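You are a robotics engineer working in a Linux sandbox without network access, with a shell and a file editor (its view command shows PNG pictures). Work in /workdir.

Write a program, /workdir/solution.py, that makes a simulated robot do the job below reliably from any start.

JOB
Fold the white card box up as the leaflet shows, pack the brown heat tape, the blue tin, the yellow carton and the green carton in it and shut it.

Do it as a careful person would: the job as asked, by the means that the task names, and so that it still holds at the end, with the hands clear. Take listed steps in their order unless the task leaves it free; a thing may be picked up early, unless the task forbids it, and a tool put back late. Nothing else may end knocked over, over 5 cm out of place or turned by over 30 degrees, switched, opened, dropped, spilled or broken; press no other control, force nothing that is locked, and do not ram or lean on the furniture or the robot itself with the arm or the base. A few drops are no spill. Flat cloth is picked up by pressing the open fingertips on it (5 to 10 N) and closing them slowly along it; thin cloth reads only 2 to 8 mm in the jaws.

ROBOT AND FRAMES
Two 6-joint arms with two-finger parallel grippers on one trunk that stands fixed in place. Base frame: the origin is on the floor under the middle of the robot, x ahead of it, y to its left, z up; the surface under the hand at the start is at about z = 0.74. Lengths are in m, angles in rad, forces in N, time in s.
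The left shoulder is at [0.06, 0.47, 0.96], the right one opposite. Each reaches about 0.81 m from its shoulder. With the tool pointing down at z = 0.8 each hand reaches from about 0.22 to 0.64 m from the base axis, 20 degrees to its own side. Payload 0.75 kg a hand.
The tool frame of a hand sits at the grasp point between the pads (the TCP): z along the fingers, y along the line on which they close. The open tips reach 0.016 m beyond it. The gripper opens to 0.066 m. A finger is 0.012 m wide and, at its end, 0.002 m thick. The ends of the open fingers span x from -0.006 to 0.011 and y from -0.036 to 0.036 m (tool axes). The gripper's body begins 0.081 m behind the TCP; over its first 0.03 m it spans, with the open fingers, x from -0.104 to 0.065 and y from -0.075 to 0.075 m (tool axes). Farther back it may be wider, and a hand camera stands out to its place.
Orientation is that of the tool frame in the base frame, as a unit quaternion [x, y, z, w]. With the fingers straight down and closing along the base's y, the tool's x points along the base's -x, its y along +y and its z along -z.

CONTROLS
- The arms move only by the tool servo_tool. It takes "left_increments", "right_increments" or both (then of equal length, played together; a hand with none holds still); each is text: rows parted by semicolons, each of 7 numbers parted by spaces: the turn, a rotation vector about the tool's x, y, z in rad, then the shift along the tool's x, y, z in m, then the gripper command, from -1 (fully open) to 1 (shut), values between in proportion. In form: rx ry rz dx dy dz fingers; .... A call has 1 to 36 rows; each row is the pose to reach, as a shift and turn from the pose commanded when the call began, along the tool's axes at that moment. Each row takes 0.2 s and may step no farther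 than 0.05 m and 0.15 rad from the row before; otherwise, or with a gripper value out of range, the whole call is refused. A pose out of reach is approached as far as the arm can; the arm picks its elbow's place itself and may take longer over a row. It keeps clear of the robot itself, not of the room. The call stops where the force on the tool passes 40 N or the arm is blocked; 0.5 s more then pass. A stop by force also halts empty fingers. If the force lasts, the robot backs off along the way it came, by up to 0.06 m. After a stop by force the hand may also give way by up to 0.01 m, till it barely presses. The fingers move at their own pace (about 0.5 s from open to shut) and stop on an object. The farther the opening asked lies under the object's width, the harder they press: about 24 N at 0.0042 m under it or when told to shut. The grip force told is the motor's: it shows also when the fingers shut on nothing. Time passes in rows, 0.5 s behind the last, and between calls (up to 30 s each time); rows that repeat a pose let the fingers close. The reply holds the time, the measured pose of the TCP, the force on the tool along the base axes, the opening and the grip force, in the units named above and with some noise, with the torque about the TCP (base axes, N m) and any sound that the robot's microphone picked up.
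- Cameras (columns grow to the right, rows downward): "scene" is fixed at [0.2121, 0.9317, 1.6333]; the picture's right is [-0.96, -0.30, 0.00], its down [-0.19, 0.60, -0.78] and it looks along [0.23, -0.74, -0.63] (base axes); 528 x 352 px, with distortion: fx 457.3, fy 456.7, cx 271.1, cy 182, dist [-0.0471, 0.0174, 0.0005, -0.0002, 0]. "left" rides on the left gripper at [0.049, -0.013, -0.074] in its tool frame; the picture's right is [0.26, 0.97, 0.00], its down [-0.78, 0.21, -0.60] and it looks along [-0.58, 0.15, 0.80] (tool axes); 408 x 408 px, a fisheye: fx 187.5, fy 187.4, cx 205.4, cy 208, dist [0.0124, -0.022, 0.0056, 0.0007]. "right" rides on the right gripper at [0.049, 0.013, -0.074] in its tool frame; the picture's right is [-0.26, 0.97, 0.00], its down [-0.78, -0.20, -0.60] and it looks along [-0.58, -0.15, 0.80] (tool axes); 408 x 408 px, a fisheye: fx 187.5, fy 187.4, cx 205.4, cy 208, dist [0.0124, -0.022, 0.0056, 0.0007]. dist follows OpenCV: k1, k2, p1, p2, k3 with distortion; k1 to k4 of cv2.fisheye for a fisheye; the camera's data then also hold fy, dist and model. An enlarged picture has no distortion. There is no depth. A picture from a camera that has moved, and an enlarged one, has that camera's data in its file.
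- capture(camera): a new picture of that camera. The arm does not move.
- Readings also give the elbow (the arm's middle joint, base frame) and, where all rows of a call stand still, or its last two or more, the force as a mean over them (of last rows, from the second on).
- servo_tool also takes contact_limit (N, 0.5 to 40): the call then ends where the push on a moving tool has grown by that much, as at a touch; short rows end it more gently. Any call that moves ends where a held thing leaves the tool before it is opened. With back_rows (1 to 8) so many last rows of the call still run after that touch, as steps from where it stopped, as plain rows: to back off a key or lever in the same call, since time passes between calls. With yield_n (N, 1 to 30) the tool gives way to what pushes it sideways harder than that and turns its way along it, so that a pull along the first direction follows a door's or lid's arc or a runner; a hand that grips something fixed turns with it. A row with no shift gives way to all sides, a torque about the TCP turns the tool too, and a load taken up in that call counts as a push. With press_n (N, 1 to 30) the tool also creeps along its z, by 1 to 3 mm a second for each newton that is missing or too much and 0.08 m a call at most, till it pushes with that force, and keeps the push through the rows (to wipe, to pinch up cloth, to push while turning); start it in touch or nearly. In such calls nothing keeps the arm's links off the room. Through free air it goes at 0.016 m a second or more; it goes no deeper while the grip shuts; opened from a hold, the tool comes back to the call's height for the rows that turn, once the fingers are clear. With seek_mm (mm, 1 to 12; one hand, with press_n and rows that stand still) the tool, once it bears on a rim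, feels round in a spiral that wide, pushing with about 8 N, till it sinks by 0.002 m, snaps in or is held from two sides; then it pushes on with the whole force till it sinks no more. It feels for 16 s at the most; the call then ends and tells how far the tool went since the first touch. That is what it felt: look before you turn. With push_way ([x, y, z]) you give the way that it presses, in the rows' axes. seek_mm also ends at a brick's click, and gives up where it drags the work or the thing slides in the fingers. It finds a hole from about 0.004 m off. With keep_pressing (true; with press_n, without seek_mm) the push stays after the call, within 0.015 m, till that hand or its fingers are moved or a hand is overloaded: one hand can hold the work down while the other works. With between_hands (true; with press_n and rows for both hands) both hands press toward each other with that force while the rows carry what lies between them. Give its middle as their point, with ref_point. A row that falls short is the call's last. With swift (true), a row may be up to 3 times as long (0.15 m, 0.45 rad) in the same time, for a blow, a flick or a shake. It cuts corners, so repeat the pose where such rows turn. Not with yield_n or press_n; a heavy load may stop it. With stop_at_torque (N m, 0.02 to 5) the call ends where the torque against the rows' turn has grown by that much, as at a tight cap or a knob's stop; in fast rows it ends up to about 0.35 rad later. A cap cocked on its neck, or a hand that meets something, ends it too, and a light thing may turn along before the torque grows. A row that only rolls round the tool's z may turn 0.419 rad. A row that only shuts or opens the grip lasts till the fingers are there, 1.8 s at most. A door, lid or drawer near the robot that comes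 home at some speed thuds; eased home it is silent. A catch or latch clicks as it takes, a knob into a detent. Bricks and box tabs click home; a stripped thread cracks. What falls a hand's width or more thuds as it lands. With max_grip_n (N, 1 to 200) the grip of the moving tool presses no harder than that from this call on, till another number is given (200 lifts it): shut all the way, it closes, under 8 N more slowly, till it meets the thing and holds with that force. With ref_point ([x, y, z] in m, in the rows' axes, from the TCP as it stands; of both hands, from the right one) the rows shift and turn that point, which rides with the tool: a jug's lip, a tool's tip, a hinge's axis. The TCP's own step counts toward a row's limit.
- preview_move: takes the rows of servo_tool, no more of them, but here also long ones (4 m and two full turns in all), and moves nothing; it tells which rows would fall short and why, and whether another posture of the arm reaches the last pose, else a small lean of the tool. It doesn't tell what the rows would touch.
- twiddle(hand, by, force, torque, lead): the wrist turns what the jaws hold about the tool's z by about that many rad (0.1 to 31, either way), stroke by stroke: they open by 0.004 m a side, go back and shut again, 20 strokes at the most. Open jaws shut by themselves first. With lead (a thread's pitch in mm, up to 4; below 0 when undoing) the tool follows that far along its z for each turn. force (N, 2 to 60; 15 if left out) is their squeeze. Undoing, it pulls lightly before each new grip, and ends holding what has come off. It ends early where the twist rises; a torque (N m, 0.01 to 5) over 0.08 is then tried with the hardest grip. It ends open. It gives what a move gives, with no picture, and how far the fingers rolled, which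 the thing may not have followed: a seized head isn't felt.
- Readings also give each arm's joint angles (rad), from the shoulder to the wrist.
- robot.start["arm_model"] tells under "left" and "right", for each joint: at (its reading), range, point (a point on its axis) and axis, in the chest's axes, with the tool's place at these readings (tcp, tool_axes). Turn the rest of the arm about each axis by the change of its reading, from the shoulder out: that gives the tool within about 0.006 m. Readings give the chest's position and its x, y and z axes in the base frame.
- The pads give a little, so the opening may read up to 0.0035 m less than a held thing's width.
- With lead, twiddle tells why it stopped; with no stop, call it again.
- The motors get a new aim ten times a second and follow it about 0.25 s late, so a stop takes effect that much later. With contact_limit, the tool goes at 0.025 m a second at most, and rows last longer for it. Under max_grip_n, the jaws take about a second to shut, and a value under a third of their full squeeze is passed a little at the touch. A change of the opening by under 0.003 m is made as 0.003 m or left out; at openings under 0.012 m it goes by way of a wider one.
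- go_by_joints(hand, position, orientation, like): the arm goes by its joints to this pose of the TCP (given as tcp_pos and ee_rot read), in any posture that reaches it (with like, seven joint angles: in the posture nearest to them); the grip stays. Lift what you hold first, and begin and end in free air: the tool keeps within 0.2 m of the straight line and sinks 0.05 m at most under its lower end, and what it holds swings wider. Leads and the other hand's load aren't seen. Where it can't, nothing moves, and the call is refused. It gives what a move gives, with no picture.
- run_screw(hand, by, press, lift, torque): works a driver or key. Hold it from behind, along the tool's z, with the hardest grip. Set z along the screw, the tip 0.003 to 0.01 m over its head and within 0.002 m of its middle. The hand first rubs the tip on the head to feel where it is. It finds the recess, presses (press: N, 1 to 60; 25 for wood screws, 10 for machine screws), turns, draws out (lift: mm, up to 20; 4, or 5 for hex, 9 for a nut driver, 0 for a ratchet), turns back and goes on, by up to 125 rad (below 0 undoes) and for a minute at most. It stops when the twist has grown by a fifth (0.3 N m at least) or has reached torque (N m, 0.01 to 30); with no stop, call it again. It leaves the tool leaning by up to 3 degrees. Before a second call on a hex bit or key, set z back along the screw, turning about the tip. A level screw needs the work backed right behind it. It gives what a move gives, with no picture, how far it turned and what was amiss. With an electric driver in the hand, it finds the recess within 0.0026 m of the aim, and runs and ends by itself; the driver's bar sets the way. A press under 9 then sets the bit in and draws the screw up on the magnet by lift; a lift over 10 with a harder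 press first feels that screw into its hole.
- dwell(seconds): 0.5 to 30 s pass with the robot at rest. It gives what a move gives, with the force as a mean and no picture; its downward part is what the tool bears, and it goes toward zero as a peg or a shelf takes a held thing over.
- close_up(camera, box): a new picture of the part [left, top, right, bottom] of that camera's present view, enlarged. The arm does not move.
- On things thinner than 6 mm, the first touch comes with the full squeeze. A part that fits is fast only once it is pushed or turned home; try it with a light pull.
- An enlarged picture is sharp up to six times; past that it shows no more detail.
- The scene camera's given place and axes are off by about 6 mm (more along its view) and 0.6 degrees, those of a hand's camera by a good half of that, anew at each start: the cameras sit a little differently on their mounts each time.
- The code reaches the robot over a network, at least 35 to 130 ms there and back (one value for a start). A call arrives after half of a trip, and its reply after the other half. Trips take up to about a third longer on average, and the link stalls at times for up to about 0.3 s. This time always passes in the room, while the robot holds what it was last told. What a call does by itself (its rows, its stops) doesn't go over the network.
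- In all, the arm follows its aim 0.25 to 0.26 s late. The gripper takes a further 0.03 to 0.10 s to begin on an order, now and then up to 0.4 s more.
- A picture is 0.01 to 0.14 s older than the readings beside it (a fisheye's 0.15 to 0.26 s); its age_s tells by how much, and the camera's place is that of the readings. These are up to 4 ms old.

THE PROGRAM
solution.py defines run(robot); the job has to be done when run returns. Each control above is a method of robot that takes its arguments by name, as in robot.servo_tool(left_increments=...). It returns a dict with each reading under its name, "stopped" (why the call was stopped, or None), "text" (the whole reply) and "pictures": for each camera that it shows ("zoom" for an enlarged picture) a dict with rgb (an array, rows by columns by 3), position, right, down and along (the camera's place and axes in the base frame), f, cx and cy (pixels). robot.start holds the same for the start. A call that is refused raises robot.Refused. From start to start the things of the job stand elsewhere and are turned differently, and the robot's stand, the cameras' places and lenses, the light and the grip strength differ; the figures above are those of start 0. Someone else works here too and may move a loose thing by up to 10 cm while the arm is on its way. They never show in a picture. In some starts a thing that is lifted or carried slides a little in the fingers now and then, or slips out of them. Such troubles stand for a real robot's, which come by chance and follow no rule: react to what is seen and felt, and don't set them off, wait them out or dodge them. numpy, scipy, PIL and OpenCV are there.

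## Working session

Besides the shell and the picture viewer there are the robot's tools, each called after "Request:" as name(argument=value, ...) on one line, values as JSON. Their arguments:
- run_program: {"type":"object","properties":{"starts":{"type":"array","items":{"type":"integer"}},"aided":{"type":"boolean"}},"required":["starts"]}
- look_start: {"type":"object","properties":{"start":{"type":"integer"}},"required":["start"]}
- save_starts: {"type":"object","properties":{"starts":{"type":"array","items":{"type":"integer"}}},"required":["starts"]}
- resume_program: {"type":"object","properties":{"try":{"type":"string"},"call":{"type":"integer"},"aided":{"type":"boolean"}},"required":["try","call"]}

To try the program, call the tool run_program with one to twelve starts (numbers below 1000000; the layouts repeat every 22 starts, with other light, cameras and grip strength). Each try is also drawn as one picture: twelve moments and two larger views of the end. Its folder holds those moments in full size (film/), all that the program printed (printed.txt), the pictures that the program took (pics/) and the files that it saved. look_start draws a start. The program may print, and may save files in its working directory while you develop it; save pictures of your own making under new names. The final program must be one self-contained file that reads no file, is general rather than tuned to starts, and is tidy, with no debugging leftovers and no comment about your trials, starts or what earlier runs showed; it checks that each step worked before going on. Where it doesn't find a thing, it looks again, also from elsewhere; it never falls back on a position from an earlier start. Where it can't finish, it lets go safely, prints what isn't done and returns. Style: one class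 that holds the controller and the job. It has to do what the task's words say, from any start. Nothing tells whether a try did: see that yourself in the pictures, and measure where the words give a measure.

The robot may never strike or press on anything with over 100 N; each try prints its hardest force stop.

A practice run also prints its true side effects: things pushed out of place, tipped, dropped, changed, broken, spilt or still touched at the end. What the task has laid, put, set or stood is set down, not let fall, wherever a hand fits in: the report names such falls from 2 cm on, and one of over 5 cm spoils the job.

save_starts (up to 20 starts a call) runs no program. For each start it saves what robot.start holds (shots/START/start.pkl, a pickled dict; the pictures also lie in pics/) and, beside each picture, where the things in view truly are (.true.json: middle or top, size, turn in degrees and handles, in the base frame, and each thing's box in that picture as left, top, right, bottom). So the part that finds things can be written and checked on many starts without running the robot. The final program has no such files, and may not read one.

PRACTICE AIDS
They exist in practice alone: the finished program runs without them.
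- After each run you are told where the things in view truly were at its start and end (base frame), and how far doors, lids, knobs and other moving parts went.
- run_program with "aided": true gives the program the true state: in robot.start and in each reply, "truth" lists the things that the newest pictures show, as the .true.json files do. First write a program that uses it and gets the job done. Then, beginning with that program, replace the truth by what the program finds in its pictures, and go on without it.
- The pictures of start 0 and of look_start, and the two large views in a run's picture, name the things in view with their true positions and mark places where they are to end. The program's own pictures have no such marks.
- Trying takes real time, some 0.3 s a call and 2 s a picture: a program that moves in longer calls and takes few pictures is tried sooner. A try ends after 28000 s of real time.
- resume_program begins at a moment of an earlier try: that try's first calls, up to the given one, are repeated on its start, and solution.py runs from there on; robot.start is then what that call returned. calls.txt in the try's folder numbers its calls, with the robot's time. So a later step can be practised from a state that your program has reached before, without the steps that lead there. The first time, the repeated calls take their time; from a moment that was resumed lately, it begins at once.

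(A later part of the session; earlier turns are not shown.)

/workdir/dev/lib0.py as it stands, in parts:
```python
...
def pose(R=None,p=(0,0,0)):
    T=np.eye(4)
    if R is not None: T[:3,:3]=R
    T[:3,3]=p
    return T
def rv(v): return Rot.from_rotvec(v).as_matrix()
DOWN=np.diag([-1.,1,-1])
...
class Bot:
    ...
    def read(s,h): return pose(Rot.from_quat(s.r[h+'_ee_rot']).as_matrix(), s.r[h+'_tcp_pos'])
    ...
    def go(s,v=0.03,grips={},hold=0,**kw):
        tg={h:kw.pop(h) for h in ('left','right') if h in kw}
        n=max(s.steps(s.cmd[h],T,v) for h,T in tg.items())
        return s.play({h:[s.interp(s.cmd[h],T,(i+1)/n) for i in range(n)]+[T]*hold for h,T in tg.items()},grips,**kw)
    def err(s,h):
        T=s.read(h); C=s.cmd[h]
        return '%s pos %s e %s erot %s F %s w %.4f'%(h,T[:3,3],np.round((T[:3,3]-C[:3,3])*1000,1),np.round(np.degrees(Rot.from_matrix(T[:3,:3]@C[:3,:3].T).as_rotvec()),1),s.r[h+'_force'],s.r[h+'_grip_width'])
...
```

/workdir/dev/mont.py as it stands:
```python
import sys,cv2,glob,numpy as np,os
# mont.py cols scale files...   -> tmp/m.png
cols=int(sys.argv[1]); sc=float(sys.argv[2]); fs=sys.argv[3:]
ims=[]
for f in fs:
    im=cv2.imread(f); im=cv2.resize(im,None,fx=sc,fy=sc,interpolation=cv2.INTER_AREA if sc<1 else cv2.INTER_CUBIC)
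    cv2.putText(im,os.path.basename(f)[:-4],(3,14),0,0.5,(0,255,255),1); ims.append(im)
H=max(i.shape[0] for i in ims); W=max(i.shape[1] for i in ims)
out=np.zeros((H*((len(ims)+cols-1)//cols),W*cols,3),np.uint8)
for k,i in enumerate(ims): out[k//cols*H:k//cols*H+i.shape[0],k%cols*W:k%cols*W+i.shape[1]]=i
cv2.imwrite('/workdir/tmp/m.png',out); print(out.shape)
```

View /workdir/tmp/rect.png

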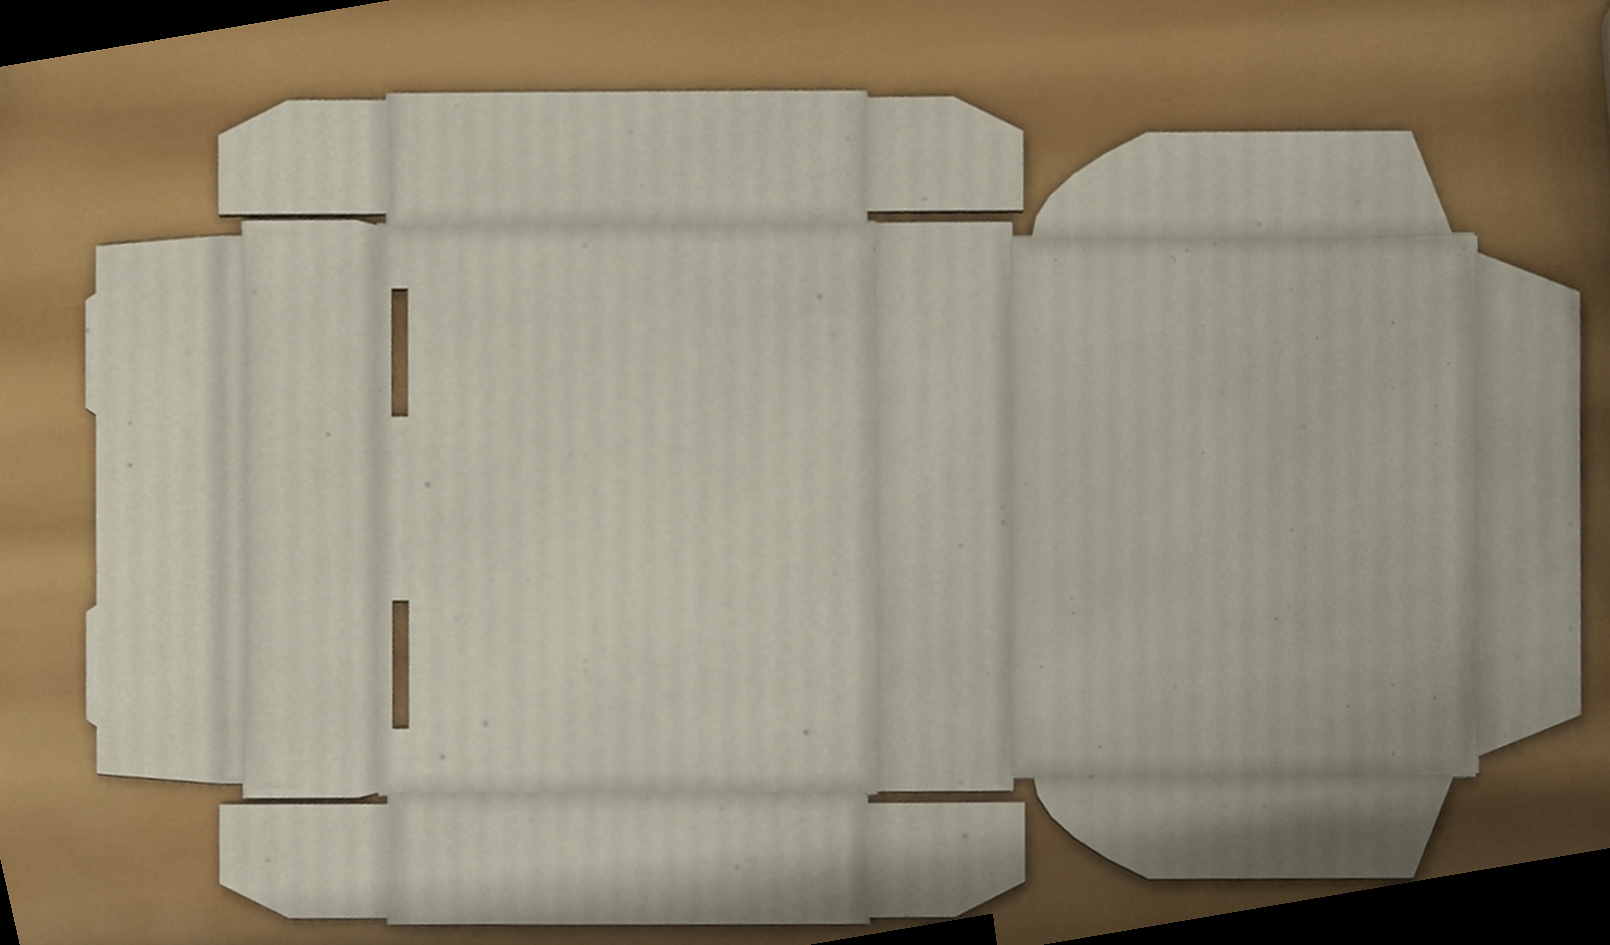

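View /workdir/tmp/m.png

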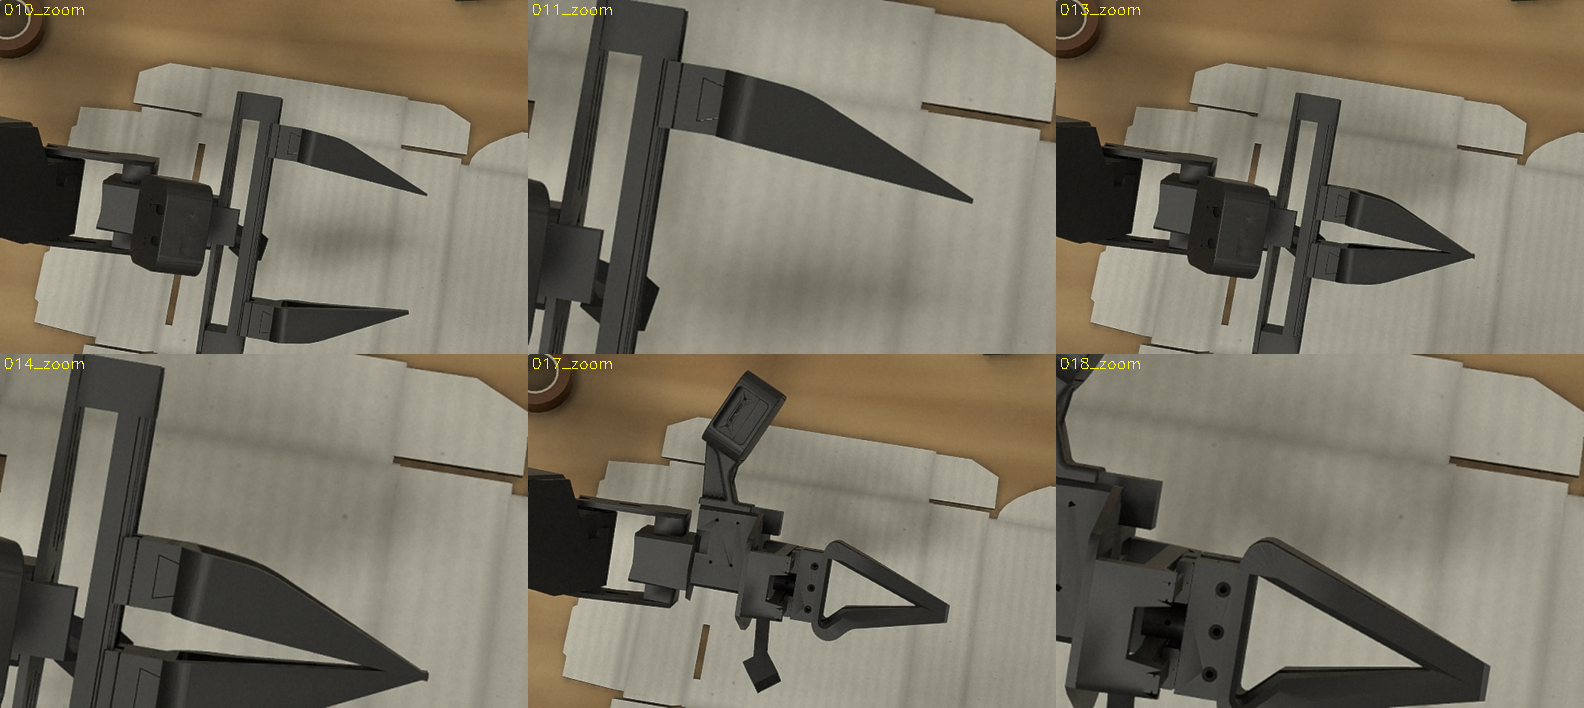

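```bash
cd /workdir
cat dev/lib0.py > solution.py; cat >> solution.py <<'E'
def frame(z,x):
    z=np.array(z,float); z/=np.linalg.norm(z); x=np.array(x,float); x-=z*(x@z); x/=np.linalg.norm(x)
    return np.c_[x,np.cross(z,x),z]
def run(robot):
    b=Bot(robot)
    box=[t for t in robot.start['truth'] if t['name']=='white card box'][0]
    c=np.array(box['centre'])
    out=[]
    rng=np.random.default_rng(1)
    def cap(h,zoom=None):
        q=(robot.capture(camera=h)['pictures'][h] if zoom is None else robot.close_up(camera=h,box=zoom)['pictures']['zoom'])
        q.update(T=b.read(h),cmd=b.cmd[h],q=b.r[h+'_joint angles'],w=b.r[h+'_grip_width'],h=h,F=b.r[h+'_force']); out.append(q)
    for h,o,sg in (('left','right',1),('right','left',-1)):
        b.go(**{o:pose(DOWN,(0.35,-sg*0.35,1.0))})
        b.go(**{h:pose(DOWN,c+(-0.02,0,0.03))})
        cap(h); cap(h,[110,110,310,310])
        b.go(**{h:b.cmd[h]},grips={h:0},hold=3); cap(h,[110,110,310,310])
        b.go(**{h:b.cmd[h]},grips={h:1},hold=3); cap(h,[110,110,310,310])
        b.go(**{h:b.cmd[h]},grips={h:-1},hold=3)
        for i in range(16):
            yaw=rng.uniform(-1.3,1.3)-sg*0.6; tilt=rng.uniform(-0.5,0.5,2)+(-sg*0.2,-0.1)
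            T=pose(rv((*tilt,0))@rv((0,0,yaw))@DOWN,c+(rng.uniform(-0.1,0.08),rng.uniform(-0.15,0.1),rng.uniform(0.05,0.1)))
            b.go(**{h:T}); print(b.err(h)); cap(h)
        b.go(**{h:pose(DOWN,(0.35,sg*0.35,1.0))})
    pickle.dump((box,robot.start['arm_model'],out),open('z.pkl','wb'))
E
```

```text
(no output)
```

Request:
run_program(starts=[13,7], aided=true)

```text
start 13: the program ran to its end; ended at 113 s after 84 calls; force stops 0; side effects: none; picture: runs/006_start13/film.png
truly, at the start (base frame, m): white card box middle [0.352, 0.128, 0.741], turned 172.0 degrees; brown heat tape middle [0.521, 0.224, 0.748], turned 13.0 degrees; white card box inside top [0.352, 0.126, 0.743], turned 172.0 degrees; blue tin middle [0.553, 0.105, 0.748], turned -129.0 degrees; yellow carton middle [0.51, -0.017, 0.748], turned 174.0 degrees; green carton middle [0.525, -0.091, 0.748], turned -91.0 degrees; white card box lid flap middle [0.318, -0.127, 0.741], turned to 0.0 degrees (shut 90.0, open 0.0); white card box lid middle [0.328, -0.047, 0.741], turned to 0.0 degrees (shut 90.0, open 0.0); white card box left lid wing middle [0.418, -0.061, 0.741], turned to 0.0 degrees (shut 90.0, open 0.0); white card box right lid wing middle [0.238, -0.037, 0.741], turned to 0.0 degrees (shut 90.0, open 0.0); brass thumb nut middle [0.275, -0.313, 0.773], turned -90.0 degrees; white card box back wall middle [0.34, 0.038, 0.741], turned to -0.0 degrees (shut 90.0, open 0.0); white card box left back ear middle [0.44, 0.025, 0.741], turned to 0.0 degrees (shut 90.0, open 0.0); white card box right back ear middle [0.241, 0.053, 0.741], turned to 0.0 degrees (shut 90.0, open 0.0); white card box front wall middle [0.365, 0.218, 0.741], turned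 to -0.0 degrees (shut 90.0, open 0.0); white card box wall top middle [0.368, 0.24, 0.741], turned to 0.0 degrees (shut 90.0, open 0.0)
truly, at the end (base frame, m): white card box middle [0.352, 0.128, 0.741], turned 172.0 degrees; brown heat tape middle [0.521, 0.224, 0.748], turned 13.0 degrees; white card box inside top [0.352, 0.126, 0.743], turned 172.0 degrees; blue tin middle [0.553, 0.105, 0.748], turned -129.0 degrees; yellow carton middle [0.51, -0.017, 0.748], turned 174.0 degrees; green carton middle [0.525, -0.091, 0.748], turned -91.0 degrees; brass thumb nut middle [0.275, -0.557, 0.773], turned -90.0 degrees; foam ring middle [0.317, -0.435, 0.768], turned -90.0 degrees; large vacuum sealer middle [0.303, -0.435, 0.758], turned -90.0 degrees; folded pink t-shirt middle [0.401, 0.394, 0.771], turned -89.0 degrees; foam ring middle [0.393, -0.435, 0.768], turned -90.0 degrees; folded grey t-shirt middle [0.398, 0.397, 0.75], turned -91.0 degrees; large sealer lid middle [0.406, -0.435, 0.752], turned to 180.0 degrees (shut 0.0, open 180.0); white card box inner wall middle [0.371, 0.262, 0.741], turned to 0.0 degrees (shut 90.0, open 0.0); brass thumb nut middle [0.275, -0.313, 0.773], turned -90.0 degrees; white card box wall top middle [0.368, 0.24, 0.741], turned to 0.0 degrees (shut 90.0, open 0.0)
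truly, parts that move: white card box lid flap turns from 90 (shut) to 0 (open) degrees: 0 at the start, 0 to 0 on the way, 0 at the end; white card box lid turns from 90 (shut) to 0 (open) degrees: 0 at the start, 0 to 0 on the way, 0 at the end; white card box left lid wing turns from 90 (shut) to 0 (open) degrees: 0 at the start, 0 to 0 on the way, 0 at the end; white card box right lid wing turns from 90 (shut) to 0 (open) degrees: 0 at the start, 0 to 0 on the way, 0 at the end; white card box back wall turns from 90 (shut) to 0 (open) degrees: -0 at the start, -0 to -0 on the way, -0 at the end; white card box left back ear turns from 90 (shut) to 0 (open) degrees: 0 at the start, 0 to 0 on the way, 0 at the end; white card box right back ear turns from 90 (shut) to 0 (open) degrees: 0 at the start, 0 to 0 on the way, 0 at the end; white card box front wall turns from 90 (shut) to 0 (open) degrees: -0 at the start, -0 to -0 on the way, -0 at the end
319] e [1.3 2.8 0.8] erot [0.2 0.1 0.6] F [-11.8, 15.3, 0.8] w 0.0659
left pos [0.4095 0.1957 0.8097] e [ 2.5 -1.4 -4.9] erot [0.7 0.3 0. ] F [9.1, -4.2, -5.4] w 0.0659
left pos [0.3828 0.1876 0.8007] e [ 1.2  0.7 -4.4] erot [ 0.2  0.5 -0.1] F [7.1, -2.4, -5.1] w 0.0659
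left pos [0.4304 0.0171 0.817 ] e [4.9 1.5 1.9] erot [ 0.  -0.   0.2] F [-9.1, 9.7, 2.1] w 0.0659
left pos [0.2606 0.1466 0.8369] e [ 4.2  0.2 -0.1] erot [ 0.6  0.1 -0.1] F [6.1, -6.8, -3.7] w 0.0659
left pos [0.295  0.1712 0.8048] e [-1.2  1.1  3.2] erot [-0.4 -0.5  0.2] F [-5.6, 6.6, 1.1] w 0.0659
left pos [0.2828 0.0693 0.8119] e [ 1.2 -2.5  5.1] erot [-0.  -0.8 -0.4] F [0.7, -2.0, 2.9] w 0.0659
left pos [0.2584 0.047  0.8056] e [ 5.4  3.4 -6.5] erot [ 0.9 -0.1  0.4] F [5.8, -6.7, -5.8] w 0.0659
right pos [0.3834 0.0789 0.8293] e [  0.8 -62.6  16.7] erot [-1.2  0.7  0.7] F [8.6, 13.2, -3.5] w 0.0659
right pos [0.3181 0.0511 0.8314] e [  4.6 -62.8  30.6] erot [-0.1  0.2 -0.7] F [-8.5, -13.6, 1.3] w 0.0659
right pos [ 0.2683 -0.0185  0.8506] e [  3.1 -61.   21.4] erot [-0.5  0.1  0. ] F [4.5, 12.3, -2.8] w 0.0659
right pos [0.3168 0.0617 0.8463] e [-11.  -82.5  32.5] erot [-1.9 -0.5  9.6] F [-3.0, -9.6, 1.5] w 0.0659
right pos [0.3159 0.0066 0.8338] e [ -1.8 -83.5  24.4] erot [-2.3  0.   9.2] F [7.8, 10.8, -3.8] w 0.0659
right pos [ 0.3107 -0.0309  0.8544] e [  2.2 -87.2  34.6] erot [-1.  -0.3  8.9] F [-4.2, -13.2, 0.5] w 0.0659
right pos [0.3765 0.0563 0.8685] e [-12.2 -70.9  31.6] erot [-1.6 -0.3  8.6] F [-12.6, -15.1, 0.8] w 0.0659
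right pos [ 0.3489 -0.049   0.825 ] e [  9.  -80.2  27.4] erot [-1.7  0.1  8.9] F [5.6, 9.0, -4.8] w 0.0659
right pos [0.3829 0.0335 0.8329] e [ -7.5 -75.9  34.4] erot [-1.7 -0.6  9.2] F [-7.1, -9.8, 2.2] w 0.0659
right pos [ 0.4115 -0.0568  0.8551] e [  7.  -65.9  27.4] erot [-1.3  0.3  8.4] F [8.0, 10.7, -2.9] w 0.0659
right pos [0.4023 0.0039 0.8745] e [ -1.1 -71.6  34.8] erot [-1.3 -0.4  9.2] F [-7.1, -12.3, 0.3] w 0.0659
right pos [ 0.3069 -0.0051  0.8653] e [ -0.7 -82.   27.3] erot [-1.8 -0.2  8.7] F [6.0, 11.8, -3.2] w 0.0659
right pos [0.3035 0.0541 0.843 ] e [-13.3 -84.3  33. ] erot [-1.7 -0.6  9.7] F [-7.6, -10.7, 1.9] w 0.0659
right pos [0.3194 0.1376 0.8368] e [-21.4 -83.3  31.5] erot [-1.7 -0.5  9. ] F [-4.4, -19.4, 1.2] w 0.0659
right pos [ 0.4297 -0.0857  0.8322] e [ 14.8 -67.9  26. ] erot [-1.5  0.2  8.4] F [7.4, 9.2, -4.0] w 0.0659
right pos [0.3709 0.0387 0.8471] e [   9.9 -140.8   24.6] erot [  2.7 -10.8  -3.7] F [-5.7, -6.7, 1.2] w 0.0659

start 7: the program ran to its end; ended at 116 s after 84 calls; force stops 0; side effects: none; picture: runs/006_start7/film.png
truly, at the start (base frame, m): white card box middle [0.401, 0.051, 0.741], turned 175.0 degrees; brown heat tape middle [0.572, 0.182, 0.748], turned -19.0 degrees; white card box inside top [0.401, 0.05, 0.743], turned 175.0 degrees; blue tin middle [0.584, 0.081, 0.748], turned -91.0 degrees; yellow carton middle [0.565, -0.011, 0.748], turned -175.0 degrees; green carton middle [0.591, -0.101, 0.748], turned 74.0 degrees; white card box right lid wing middle [0.295, -0.119, 0.741], turned to 0.0 degrees (shut 90.0, open 0.0); white card box lid middle [0.386, -0.124, 0.741], turned to 0.0 degrees (shut 90.0, open 0.0); white card box lid flap middle [0.379, -0.205, 0.741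], turned to 0.0 degrees (shut 90.0, open 0.0); white card box right back ear middle [0.293, -0.03, 0.741], turned to 0.0 degrees (shut 90.0, open 0.0); white card box back wall middle [0.393, -0.039, 0.741], turned to -0.0 degrees (shut 90.0, open 0.0); brass thumb nut middle [0.325, -0.313, 0.773], turned -90.0 degrees; white card box right front ear middle [0.309, 0.151, 0.741], turned to 0.0 degrees (shut 90.0, open 0.0); white card box left lid wing middle [0.476, -0.135, 0.741], turned to 0.0 degrees (shut 90.0, open 0.0); white card box wall top middle [0.411, 0.164, 0.741], turned to 0.0 degrees (shut 90.0, open 0.0); white card box front wall middle [0.409, 0.142, 0.741], turned to -0.0 degrees (shut 90.0, open 0.0)
truly, at the end (base frame, m): white card box middle [0.401, 0.051, 0.741], turned 175.0 degrees; brown heat tape middle [0.572, 0.182, 0.748], turned -19.0 degrees; white card box inside top [0.401, 0.05, 0.743], turned 175.0 degrees; blue tin middle [0.584, 0.081, 0.748], turned -91.0 degrees; yellow carton middle [0.565, -0.011, 0.748], turned -175.0 degrees; green carton middle [0.591, -0.101, 0.748], turned 74.0 degrees; foam ring middle [0.367, -0.435, 0.768], turned -90.0 degrees; large vacuum sealer middle [0.353, -0.435, 0.758], turned -90.0 degrees; brass thumb nut middle [0.325, -0.557, 0.773], turned -90.0 degrees; brass thumb nut middle [0.325, -0.313, 0.773], turned -90.0 degrees; foam ring middle [0.443, -0.435, 0.768], turned -90.0 degrees; large sealer lid middle [0.456, -0.435, 0.752], turned to 180.0 degrees (shut 0.0, open 180.0); white card box right front ear middle [0.309, 0.151, 0.741], turned to 0.0 degrees (shut 90.0, open 0.0); white card box lid flap middle [0.379, -0.205, 0.741], turned to 0.0 degrees (shut 90.0, open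 0.0); new heater bar middle [0.553, -0.435, 0.746], turned -90.0 degrees; folded pink t-shirt middle [0.451, 0.394, 0.771], turned -89.0 degrees
truly, parts that move: white card box right lid wing turns from 90 (shut) to 0 (open) degrees: 0 at the start, 0 to 0 on the way, 0 at the end; white card box lid turns from 90 (shut) to 0 (open) degrees: 0 at the start, 0 to 0 on the way, 0 at the end; white card box lid flap turns from 90 (shut) to 0 (open) degrees: 0 at the start, 0 to 0 on the way, 0 at the end; white card box right back ear turns from 90 (shut) to 0 (open) degrees: 0 at the start, 0 to 0 on the way, 0 at the end; white card box back wall turns from 90 (shut) to 0 (open) degrees: -0 at the start, -0 to -0 on the way, -0 at the end; white card box right front ear turns from 90 (shut) to 0 (open) degrees: 0 at the start, 0 to 0 on the way, 0 at the end; white card box left lid wing turns from 90 (shut) to 0 (open) degrees: 0 at the start, 0 to 0 on the way, 0 at the end; white card box wall top turns from 90 (shut) to 0 (open) degrees: 0 at the start, 0 to 0 on the way, 0 at the end
eft pos [0.3331 0.1383 0.7784] e [-122.9   18.2  -36.2] erot [-10.7  12.3  26.7] F [5.9, -2.9, -6.0] w 0.0660
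left pos [0.3143 0.1175 0.7776] e [-116.3    7.6  -27.5] erot [-10.9  12.2  27.1] F [4.8, -3.5, -7.1] w 0.0660
left pos [ 0.4337 -0.0067  0.7998] e [-40.8  54.7 -15.3] erot [-10.8  12.4  27.3] F [-13.4, 11.6, 1.2] w 0.0660
left pos [0.2322 0.038  0.8417] e [-73.2 -31.4   4.7] erot [-10.4  12.1  27.1] F [4.8, -7.5, -3.8] w 0.0660
left pos [0.2458 0.0669 0.8013] e [-99.4 -26.2  -0.3] erot [-11.   12.   27.6] F [-5.2, 7.0, 1.9] w 0.0660
left pos [ 0.2833 -0.0258  0.8264] e [-47.3 -20.6  19.6] erot [-11.1  11.6  26.8] F [1.0, -1.2, 2.5] w 0.0660
left pos [ 0.272  -0.0562  0.8323] e [-30.  -22.8  20.2] erot [-10.4  12.2  27.8] F [-1.2, 6.2, -1.0] w 0.0660
right pos [0.4262 0.0531 0.8057] e [ -5.4 -11.4  -6.9] erot [-1.1  0.7  0.7] F [11.8, 16.2, -4.5] w 0.0660
right pos [0.3626 0.0235 0.8085] e [  0.1 -13.4   7.7] erot [-0.1  0.1 -0.6] F [-9.7, -10.6, 1.9] w 0.0660
right pos [ 0.3152 -0.0465  0.8289] e [  1.  -12.   -0.3] erot [-0.4  0.3 -0.1] F [5.4, 10.3, -4.5] w 0.0660
right pos [0.3673 0.0458 0.8409] e [ -9.5 -21.4  27.1] erot [ 0.4 -1.2  6.1] F [-11.6, -23.7, 9.2] w 0.0660
right pos [ 0.361  -0.0141  0.8092] e [ -5.7 -27.2  -0.2] erot [-1.6  0.1  5.8] F [8.0, 10.1, -5.0] w 0.0660
right pos [ 0.3587 -0.0504  0.8304] e [  1.2 -29.7  10.6] erot [-0.6 -0.5  5.6] F [-4.9, -10.3, 2.0] w 0.0660
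right pos [0.4277 0.0319 0.8463] e [-10.  -18.3   9.4] erot [-0.9 -0.   5.2] F [-13.9, -12.6, 0.8] w 0.0660
right pos [ 0.3917 -0.0709  0.801 ] e [  2.8 -25.1   3.4] erot [-0.8  0.5  5.3] F [6.1, 8.2, -5.2] w 0.0660
right pos [0.4294 0.0126 0.8097] e [-10.  -19.8  11.2] erot [-0.8 -0.4  6.1] F [-8.9, -7.8, 2.4] w 0.0660
right pos [ 0.454  -0.0841  0.8284] e [  0.5 -16.2   0.7] erot [-0.8  0.6  5.4] F [8.8, 10.3, -3.7] w 0.0660
right pos [ 0.4499 -0.0234  0.8503] e [ -2.5 -21.9  10.6] erot [-0.7 -0.2  5.5] F [-7.1, -12.3, 1.7] w 0.0660
right pos [ 0.3514 -0.0262  0.8392] e [ -5.2 -26.1   1.2] erot [-1.3 -0.2  5.3] F [6.3, 9.4, -3.5] w 0.0660
right pos [0.3527 0.034  0.8191] e [-13.1 -27.4   9.1] erot [-0.8 -0.7  6.7] F [-8.2, -9.3, 3.3] w 0.0660
right pos [0.3733 0.1169 0.8124] e [-16.5 -27.    7.1] erot [-1.1 -0.1  5.4] F [-5.3, -17.6, 2.5] w 0.0660
right pos [ 0.4678 -0.1116  0.8086] e [  3.9 -16.8   2.4] erot [-1.   0.3  5. ] F [8.4, 9.3, -4.4] w 0.0660
right pos [0.4224 0.0154 0.8336] e [ 12.4 -87.1  11.1] erot [  4.8 -11.8  -7.6] F [-10.0, -13.0, 5.0] w 0.0660
```

```bash
cd /workdir; cat > dev/kin.py <<'E'
import time

import cv2
import numpy as np
from scipy.spatial.transform import Rotation

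TABLE_Z = 0.74
HANDS = ('left', 'right')
X, Y, Z = np.eye(3)


def unit(v):
    v = np.asarray(v, float)
    return v / np.linalg.norm(v)


def turn(rotvec):
    return cv2.Rodrigues(np.asarray(rotvec, float))[0]


def rotvec(R):
    return Rotation.from_matrix(R[:3, :3]).as_rotvec()


def pose(R=None, p=(0, 0, 0)):
    T = np.eye(4)
    if R is not None:
        T[:3, :3] = R
    T[:3, 3] = p
    return T


def inv(T):
    return pose(T[:3, :3].T, -T[:3, :3].T @ T[:3, 3])


def apply(T, points):
    return np.asarray(points, float) @ T[:3, :3].T + T[:3, 3]


def about(point, axis, angle):
    """The turn by an angle in rad about a line."""
    R = turn(np.asarray(axis, float) * angle)
    return pose(R, point - R @ point)


def blend(A, B, t):
    return pose(A[:3, :3] @ turn(t * rotvec(A[:3, :3].T @ B[:3, :3])), (1 - t) * A[:3, 3] + t * B[:3, 3])


def aim(z, x):
    """Tool axes with the fingers along z and the hand camera's side towards x."""
    z = unit(z)
    x = unit(x - z * np.dot(x, z))
    return np.c_[x, np.cross(z, x), z]


def wrap(angle):
    return (angle + np.pi) % (2 * np.pi) - np.pi


class Arm:
    """Kinematics of one arm, from the robot's own arm model."""

    JOINTS = [0, 1, 3, 4, 5, 6]

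    def __init__(self, model, chest):
        pick = lambda key: np.array(model[key], float)[self.JOINTS]
        self.at, self.range = pick('at'), pick('range')
        self.point = apply(chest, pick('point'))
        self.axis = np.array([unit(a) for a in pick('axis') @ chest[:3, :3].T])
        axes = Rotation.from_matrix(np.array(model['tool_axes']).T).as_matrix()
        self.tool = chest @ pose(axes, model['tcp'])

    def forward(self, q):
        """Tool pose and Jacobian (shift, turn) at these joint angles."""
        T, axes, points = np.eye(4), [], []
        for point, axis, angle in zip(self.point, self.axis, q - self.at):
            axes.append(T[:3, :3] @ axis)
            points.append(apply(T, point))
            T = T @ about(point, axis, angle)
        T, axes = T @ self.tool, np.array(axes)
        self.points = np.array(points)
        return T, np.vstack([np.cross(axes, T[:3, 3] - self.points).T, axes.T])
E
python3 - <<'E'
exec(open('/workdir/dev/kin.py').read())
import pickle
np.set_printoptions(precision=4, suppress=True, linewidth=200)
box,am,D=pickle.load(open('/workdir/runs/006_start13/z.pkl','rb'))
for h in HANDS:
    a=Arm(am[h],pose(None,(0,0,0.96)))
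    T,J=a.forward(np.zeros(6)); print(T,'\n',a.points,'\n',J[3:].T)
    for d in [d for d in D if d['h']==h][3:12]:
        q=np.array(d['q'])[Arm.JOINTS]; T,J=a.forward(q)
        print(q,(T[:3,3]-d['T'][:3,3])*1000,np.degrees(rotvec(T@inv(d['T']))))
d=D[0]; print(inv(d['T'])@pose(np.c_[d['right'],d['down'],d['along']],d['position']))
print({k:v for k,v in D[1].items() if k!='rgb'})
E
python3 dev/mont.py 3 1.25 $(ls runs/006_start13/pics/*zoom.png)
```

```text
[[ 1.      0.0008 -0.0007  0.1196]
 [-0.0008  1.      0.      0.47  ]
 [ 0.0007 -0.      1.      1.7597]
 [ 0.      0.      0.      1.    ]] 
 [[0.06   0.47   0.912 ]
 [0.06   0.47   0.96  ]
 [0.1196 0.4699 1.26  ]
 [0.1195 0.47   1.46  ]
 [0.1196 0.47   1.56  ]
 [0.1197 0.47   1.6648]] 
 [[ 0.      0.     -1.    ]
 [ 0.0001  1.      0.    ]
 [ 0.0001  1.     -0.    ]
 [-0.0001 -0.     -1.    ]
 [ 0.      1.      0.    ]
 [-0.0001 -0.     -1.    ]]
[ 0.894  0.585  1.73  -0.007  0.826  0.902] [-0.0911 -0.3742  0.3741] [-0.0651  0.0485 -0.1175]
[ 1.023  0.852  1.154 -0.56   1.185  0.695] [-0.8307 -0.0956 -0.3881] [ 0.0568  0.0172 -0.0372]
[0.925 0.22  2.236 0.291 0.447 0.918] [0.0345 0.1558 0.4539] [ 0.0357 -0.07   -0.0649]
[ 1.138  0.775  1.248 -0.347  1.107  0.264] [ 0.02   -0.1957 -0.1679] [-0.0916 -0.0301  0.021 ]
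[ 0.817  0.403  1.89   0.607  0.731 -0.988] [-0.1396 -0.0121 -0.0769] [-0.0041 -0.0469 -0.1061]
[ 1.098  0.679  1.295 -0.079  1.171  1.726] [ 0.2355  0.3467 -0.262 ] [ 0.067   0.0187 -0.077 ]
[ 0.599  0.443  1.854  0.829  0.682 -0.578] [-0.0907  0.0711  0.1325] [ 0.0744 -0.0808  0.0453]
[ 1.033  0.251  2.096 -0.072  0.583 -0.702] [-0.3189  0.5596  0.152 ] [-0.0191  0.0034 -0.0048]
[ 0.705  0.504  1.747  0.648  0.894 -0.082] [-0.2573  0.0706  0.2307] [-0.0274  0.0476  0.0566]
[[ 1.     -0.0006 -0.0008  0.1197]
 [ 0.0006  1.     -0.     -0.47  ]
 [ 0.0008  0.      1.      1.7598]
 [ 0.      0.      0.      1.    ]] 
 [[ 0.06   -0.47    0.9119]
 [ 0.06   -0.47    0.96  ]
 [ 0.1196 -0.47    1.2601]
 [ 0.1196 -0.47    1.46  ]
 [ 0.1197 -0.47    1.56  ]
 [ 0.1197 -0.47    1.6648]] 
 [[ 0.      0.      1.    ]
 [ 0.      1.      0.    ]
 [ 0.      1.      0.    ]
 [ 0.      0.      1.    ]
 [ 0.0001  1.     -0.    ]
 [ 0.      0.      1.    ]]
[ 1.098  1.213  0.312 -0.003  1.587  1.098] [-0.3929  0.0893 -0.2355] [-0.0622  0.0591 -0.0485]
[ 1.044  0.92   0.918 -0.021  0.93   1.464] [-0.1762  0.0885 -0.137 ] [-0.0651 -0.0109  0.0191]
[ 0.991  0.836  1.079  0.403  1.091 -0.716] [-0.2793 -0.5582 -0.3091] [-0.0208  0.0013  0.04  ]
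[ 1.274  0.599  1.442 -0.391  1.098 -0.438] [ 0.551  -0.4792 -0.1282] [-0.1248  0.0499 -0.1103]
[ 1.222  1.206  0.283 -0.304  1.716 -0.099] [-0.4904 -0.1273 -0.7873] [-0.1471  0.0431  0.0158]
[ 0.918  0.651  1.463  0.609  0.857 -0.433] [-0.2241  0.011   0.0352] [ 0.0798 -0.0972  0.0568]
[ 1.182  0.599  1.426 -0.38   1.077  1.613] [-0.2406  0.0893 -0.1654] [ 0.0155 -0.0262  0.0008]
[ 0.887  0.956  0.744  0.473  1.3   -1.185] [-0.4632  0.29    0.3551] [ 0.0406 -0.0088  0.059 ]
[ 1.086  0.503  1.791 -0.691  0.483  0.389] [-0.2751  0.0289 -0.0542] [ 0.0286 -0.0041  0.0372]
[[ 0.2547 -0.7762 -0.5767  0.0484]
 [ 0.967   0.2052  0.1511 -0.0127]
 [ 0.0011 -0.5962  0.8028 -0.0735]
 [ 0.      0.      0.      1.    ]]
{'position': array([0.2856, 0.1187, 0.8482]), 'right': array([-0.2586,  0.966 ,  0.0028]), 'down': array([0.7764, 0.2061, 0.5957]), 'along': array([ 0.5748,  0.1563, -0.8032]), 'f': 303.6, 'cx': 192.0, 'cy': 198.7, 'age_s': 0.237, 'T': array([[-1.    , -0.004 , -0.002 ,  0.3337],
       [-0.004 ,  1.    ,  0.004 ,  0.132 ],
       [ 0.002 ,  0.004 , -1.    ,  0.7748],
       [ 0.    ,  0.    ,  0.    ,  1.    ]]), 'cmd': array([[-1.   , -0.   ,  0.   ,  0.332],
       [-0.   ,  1.   , -0.   ,  0.128],
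       [-0.   , -0.   , -1.   ,  0.771],
       [ 0.   ,  0.   ,  0.   ,  1.   ]]), 'q': [0.89, 0.583, 0.0, 1.733, 0.0, 0.829, 0.892], 'w': 0.0659, 'h': 'left', 'F': [-4.5, 7.4, 2.1]}
(1020, 1530, 3)
```

View /workdir/tmp/m.png

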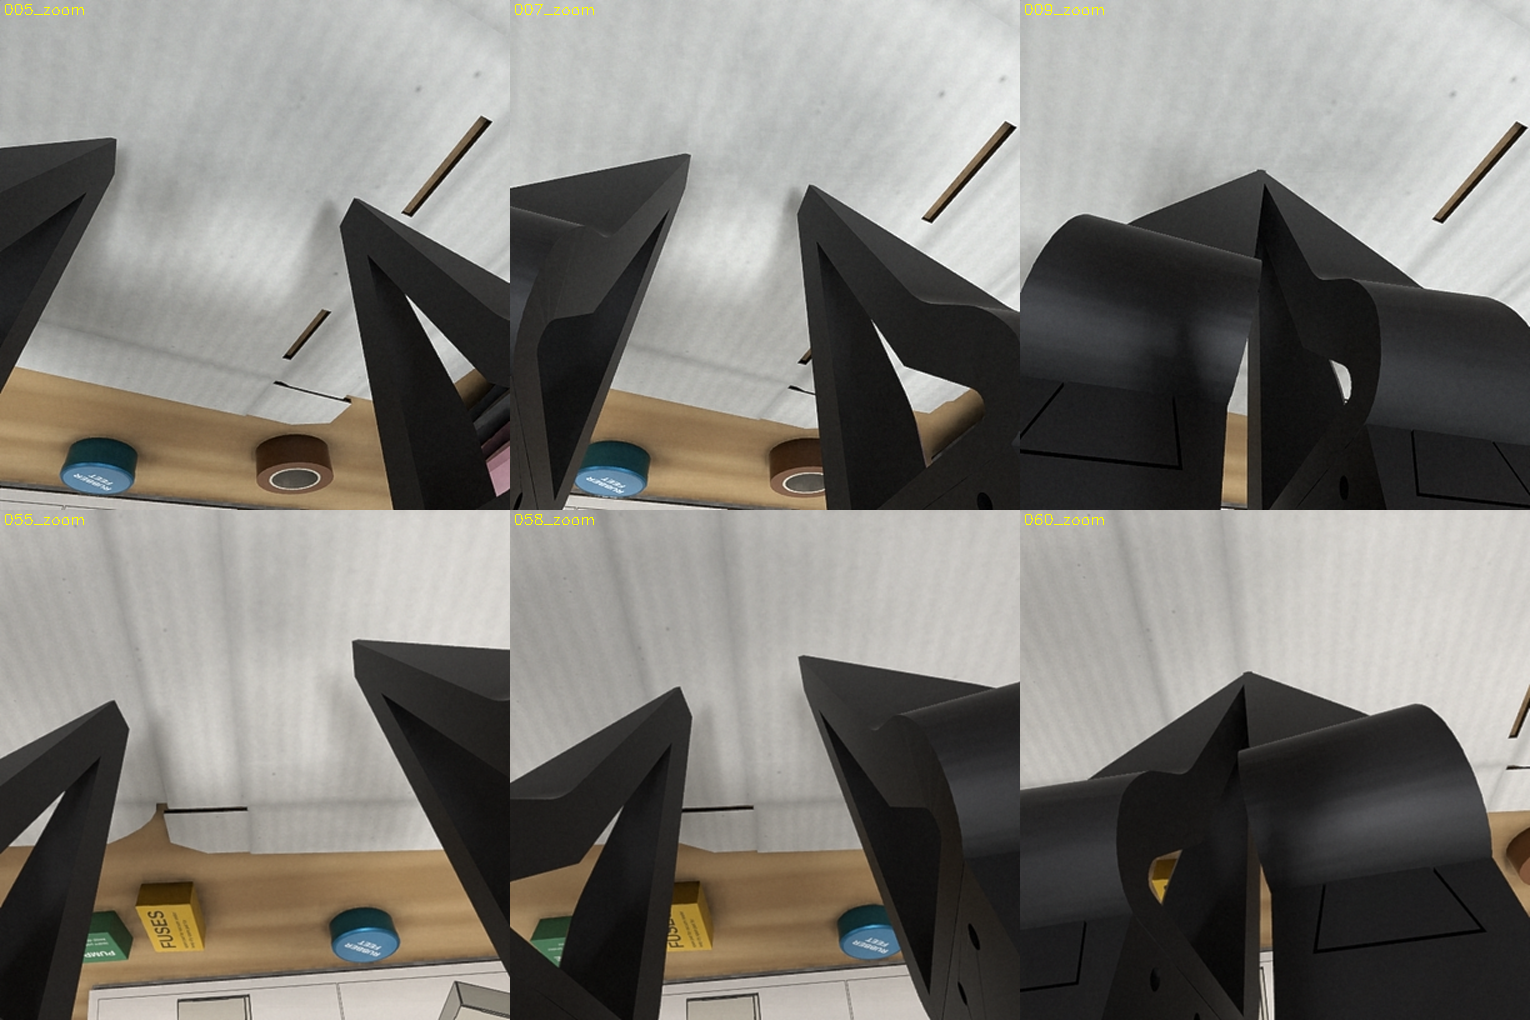

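```bash
cd /workdir; cat > dev/cam.py <<'E'


class View:
    """One picture with its lens; points are given in the camera's own axes."""

    def __init__(self, picture):
        self.rgb = np.asarray(picture['rgb'])
        self.f = np.array([picture['f'], picture.get('fy', picture['f'])])
        self.centre = np.array([picture['cx'], picture['cy']])
        self.dist = np.asarray(picture.get('dist', np.zeros(5)), float)
        self.fisheye = picture.get('model') == 'fisheye'
        axes = np.c_[picture['right'], picture['down'], picture['along']]
        self.told = pose(Rotation.from_matrix(axes).as_matrix(), picture['position'])
        self.size = np.array(self.rgb.shape[1::-1])

    def project(self, P):
        P = np.asarray(P, float)
        k, xy = self.dist, P[..., :2]
        if self.fisheye:
            r = np.maximum(np.linalg.norm(xy, axis=-1, keepdims=True), 1e-9)
            a = np.arctan2(r, P[..., 2:])
            b = np.minimum(a, 1.4) ** 2
            xy = xy / r * a * (1 + b * (k[0] + b * (k[1] + b * (k[2] + b * k[3]))))
        else:
            xy = xy / np.maximum(P[..., 2:], 1e-3)
            r2 = np.minimum((xy ** 2).sum(-1, keepdims=True), 1.5)
            xy = xy * (1 + r2 * (k[0] + r2 * (k[1] + r2 * k[4]))) + 2 * xy * (xy @ k[[3, 2]])[..., None] + r2 * k[[3, 2]]
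        return xy * self.f + self.centre

    def rays(self, pixels):
        xy = ((np.asarray(pixels, float) - self.centre) / self.f).reshape(-1, 2)
        if self.fisheye:
            bent = np.maximum(np.linalg.norm(xy, axis=1, keepdims=True), 1e-9)
            k, a = self.dist, bent
            for _ in range(6):
                b = np.minimum(a, 1.4) ** 2
                a = bent / (1 + b * (k[0] + b * (k[1] + b * (k[2] + b * k[3]))))
            return np.c_[xy / bent * np.sin(a), np.cos(a)]
        xy = cv2.undistortPoints(xy[:, None], np.eye(3), self.dist)[:, 0]
        rays = np.c_[xy, np.ones(len(xy))]
        return rays / np.linalg.norm(rays, axis=1, keepdims=True)

    def shows(self, pixels, margin=3):
        inside = ((pixels > margin) & (pixels < self.size - 1 - margin)).all(-1)
        if self.fisheye:
            inside &= np.linalg.norm(pixels - self.centre, axis=-1) < 0.5 * self.size[0] - margin
        return inside
E
python3 - <<'E'
exec(open('/workdir/dev/kin.py').read());exec(open('/workdir/dev/cam.py').read())
import pickle
np.set_printoptions(precision=2, suppress=True, linewidth=200)
box,am,D=pickle.load(open('/workdir/runs/006_start13/z.pkl','rb'))
def tri(d,a,b):
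    v=View(d); C=inv(d['T'])@v.told
    r=v.rays(np.array([a,b])/1.25-0.1)@C[:3,:3].T; o=np.array([C[:3,3]]*2)
    r[0,1]*=-1;o[0,1]*=-1
    A=sum(np.eye(3)-np.outer(x,x) for x in r); B=sum((np.eye(3)-np.outer(x,x))@p for x,p in zip(r,o))
    p=np.linalg.solve(A,B); return p*1000,d['w']*500, C[:3,3]*1000
print(tri(D[1],(116,140),(355,198)),tri(D[1],(115,173),(340,226)))
print(tri(D[2],(180,155),(300,184)),tri(D[2],(176,188),(288,214)))
print(tri(D[21],(114,191),(353,131)),tri(D[21],(129,220),(355,166)))
print(tri(D[22],(170,177),(289,147)))
for h in HANDS:
  for i in range(0,22,4):
    s=pickle.load(open(f'/workdir/shots/{i}/start.pkl','rb')); p=s['pictures'][h]
    C=inv(pose(Rotation.from_quat(s[h+'_ee_rot']).as_matrix(),s[h+'_tcp_pos']))@View(p).told
    print(h,C[:3,3]*1000,np.degrees(rotvec(C)),p['f'],p['cx'],p['cy'],p['dist']*100)
E
```

```text
(array([ 0.46, 37.31, 32.92]), 32.95, array([ 48.3 , -12.81, -73.36])) (array([-10.27,  36.91,  32.79]), 32.95, array([ 48.3 , -12.81, -73.36]))
(array([ 1.98, 18.32, 30.11]), 16.549999999999997, array([ 48.24, -12.71, -73.84])) (array([-7.81, 17.67, 28.14]), 16.549999999999997, array([ 48.24, -12.71, -73.84]))
(array([ 8.16, 33.5 , 20.16]), 32.95, array([ 48.41,  13.65, -76.11])) (array([-1.27, 32.99, 19.11]), 32.95, array([ 48.41,  13.65, -76.11]))
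(array([10.55, 15.95, 18.09]), 16.549999999999997, array([ 48.81,  13.24, -73.81]))
left [ 48.3  -13.51 -73.61] [-31.15 -24.06  72.35] 187.5 205.4 208.0 [ 1.24 -2.2   0.56  0.07]
left [ 48.41 -12.81 -73.69] [-31.17 -23.86  72.53] 187.5 205.4 208.0 [ 1.24 -2.2   0.56  0.07]
left [ 48.46 -12.75 -73.91] [-31.19 -23.91  72.37] 187.5 205.4 208.0 [ 1.24 -2.2   0.56  0.07]
left [ 48.63 -12.6  -73.9 ] [-31.24 -24.05  72.51] 187.5 205.4 208.0 [ 1.24 -2.2   0.56  0.07]
left [ 48.63 -13.21 -73.94] [-31.16 -23.94  72.37] 187.5 205.4 208.0 [ 1.24 -2.2   0.56  0.07]
left [ 48.38 -12.75 -73.77] [-31.18 -23.94  72.38] 187.5 205.4 208.0 [ 1.24 -2.2   0.56  0.07]
right [ 48.18  13.16 -73.77] [-25.61 -33.4  100.74] 187.5 205.4 208.0 [ 1.24 -2.2   0.56  0.07]
right [ 48.76  12.15 -73.95] [-25.62 -33.27 100.91] 187.5 205.4 208.0 [ 1.24 -2.2   0.56  0.07]
right [ 48.76  12.71 -73.63] [-25.69 -33.32 100.88] 187.5 205.4 208.0 [ 1.24 -2.2   0.56  0.07]
right [ 49.08  12.66 -73.76] [-25.82 -33.35 100.83] 187.5 205.4 208.0 [ 1.24 -2.2   0.56  0.07]
right [ 48.36  12.96 -73.62] [-25.79 -33.38 100.73] 187.5 205.4 208.0 [ 1.24 -2.2   0.56  0.07]
right [ 49.03  13.01 -73.74] [-25.65 -33.31 100.76] 187.5 205.4 208.0 [ 1.24 -2.2   0.56  0.07]
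```

```bash
cd /workdir; cat > dev/fitfinger.py <<'E'
exec(open('/workdir/dev/kin.py').read());exec(open('/workdir/dev/cam.py').read())
import pickle
from scipy.optimize import least_squares
from scipy.ndimage import map_coordinates
np.set_printoptions(precision=2, suppress=True, linewidth=200)
pics=[]
NOM={h:[] for h in HANDS}
for i in range(22):
    s=pickle.load(open(f'/workdir/shots/{i}/start.pkl','rb'))
    for h in HANDS:
        C=inv(pose(Rotation.from_quat(s[h+'_ee_rot']).as_matrix(),s[h+'_tcp_pos']))@View(s['pictures'][h]).told
        NOM[h].append(np.r_[C[:3,3],rotvec(C)])
NOM={h:np.mean(v,0) for h,v in NOM.items()}; print({h:v*1000 for h,v in NOM.items()})
g=0
for st in (13,7):
    box,am,D=pickle.load(open(f'/workdir/runs/006_start{st}/z.pkl','rb'))
    for k in (1,21):
        for j in (0,1): pics.append((View(D[k+j]),D[k+j]['w'],g,D[k]['h']))
        g+=1
def pts(P,w):
    x0,x1,th,apx,aout,amx,ain=P; out=[]
    for s in (1,-1):
        A=np.array([x1,s*w*500,16]);B=np.array([x0,s*w*500,16]);A2=A+(0,s*th,0)
        for a,b,o in ((A2+np.array([apx,s*aout,-1])*2,A2+np.array([apx,s*aout,-1])*26,-s),(B+np.array([-amx,s*ain,-1])*2,B+np.array([-amx,s*ain,-1])*40,s),(A*.85+B*.15,A*.15+B*.85,s)):
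            for t in np.linspace(0,1,14): out.append([a+(b-a)*t,a+(b-a)*t+unit(b-a)*0.1*o])
    return np.array(out)/1000
def cam(h,x): return pose(turn(np.radians(x[3:]))@turn(NOM[h][3:]),NOM[h][:3]+x[:3]/1000)
P=np.array([-2.5,8.5,1.2,.2,.46,.42,.1]); Xs=np.zeros((g,6))
for it,rng in enumerate((25,15,8,4,3,3)):
    obs=[]
    for v,w,k,h in pics:
        q=v.project(apply(inv(cam(h,Xs[k])),pts(P,w))); t=q[:,1]-q[:,0]; t/=np.linalg.norm(t,axis=1,keepdims=True); n=np.c_[-t[:,1],t[:,0]]
        d=np.arange(-rng,rng+.1,.25); S=q[:,0,None]+n[:,None]*d[:,None]
        L=map_coordinates(cv2.GaussianBlur(v.rgb.mean(2),(0,0),0.8),[S[...,1],S[...,0]],order=1,mode='nearest')
        G=L[:,4:]-L[:,:-4]; 
        G=np.abs(G); j=G.argmax(1); e=q[:,0]+n*d[j+2][:,None]; obs.append((e,n,G.max(1)>15))
    def res(x):
        P=x[:7];Xs=x[7:].reshape(-1,6); r=[(Xs/[3,3,3,.3,.3,.3]).ravel()*.3,[(P[1]-8.5)*10]]
        for (v,w,k,h),(e,n,ok) in zip(pics,obs):
            q=v.project(apply(inv(cam(h,Xs[k])),pts(P,w)[:,0])); r.append(((q-e)*n).sum(1)*ok)
        if it<2: r.append((P-P0)*100)
        return np.concatenate(r)
    P0=P.copy(); o=least_squares(res,np.r_[P,Xs.ravel()],loss='cauchy',f_scale=rng/4); P=o.x[:7];Xs=o.x[7:].reshape(-1,6)
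    print(np.round(P,3).tolist(),np.median(np.abs(o.fun)))
print(Xs)
E
python3 dev/fitfinger.py
```

```text
{'left': array([  48.53,  -12.9 ,  -73.7 , -543.85, -418.77, 1263.82]), 'right': array([  48.59,   12.85,  -73.7 , -448.26, -582.26, 1759.61])}
[-2.493, 8.493, 1.198, 0.172, 0.458, 0.36, 0.103] 0.30801379527224704
[-2.487, 8.487, 1.196, 0.177, 0.463, 0.343, 0.098] 0.24666934634182858
[-1.328, 8.5, 2.018, 0.209, 0.425, 0.343, 0.094] 0.18251710672687704
[-1.334, 8.5, 1.976, 0.21, 0.42, 0.348, 0.095] 0.2127504325061255
[-1.304, 8.5, 2.054, 0.211, 0.414, 0.346, 0.094] 0.2259099744907297
[-1.343, 8.5, 1.973, 0.209, 0.421, 0.346, 0.095] 0.226246694672238
[[ 2.49  0.28 -4.82 -0.53 -0.02 -0.26]
 [ 0.39  0.82 -5.73 -0.21 -0.34 -0.21]
 [-4.76  3.59  5.03 -0.05  0.19 -0.08]
 [-1.15  0.32  3.12  0.19  0.09  0.07]]
```

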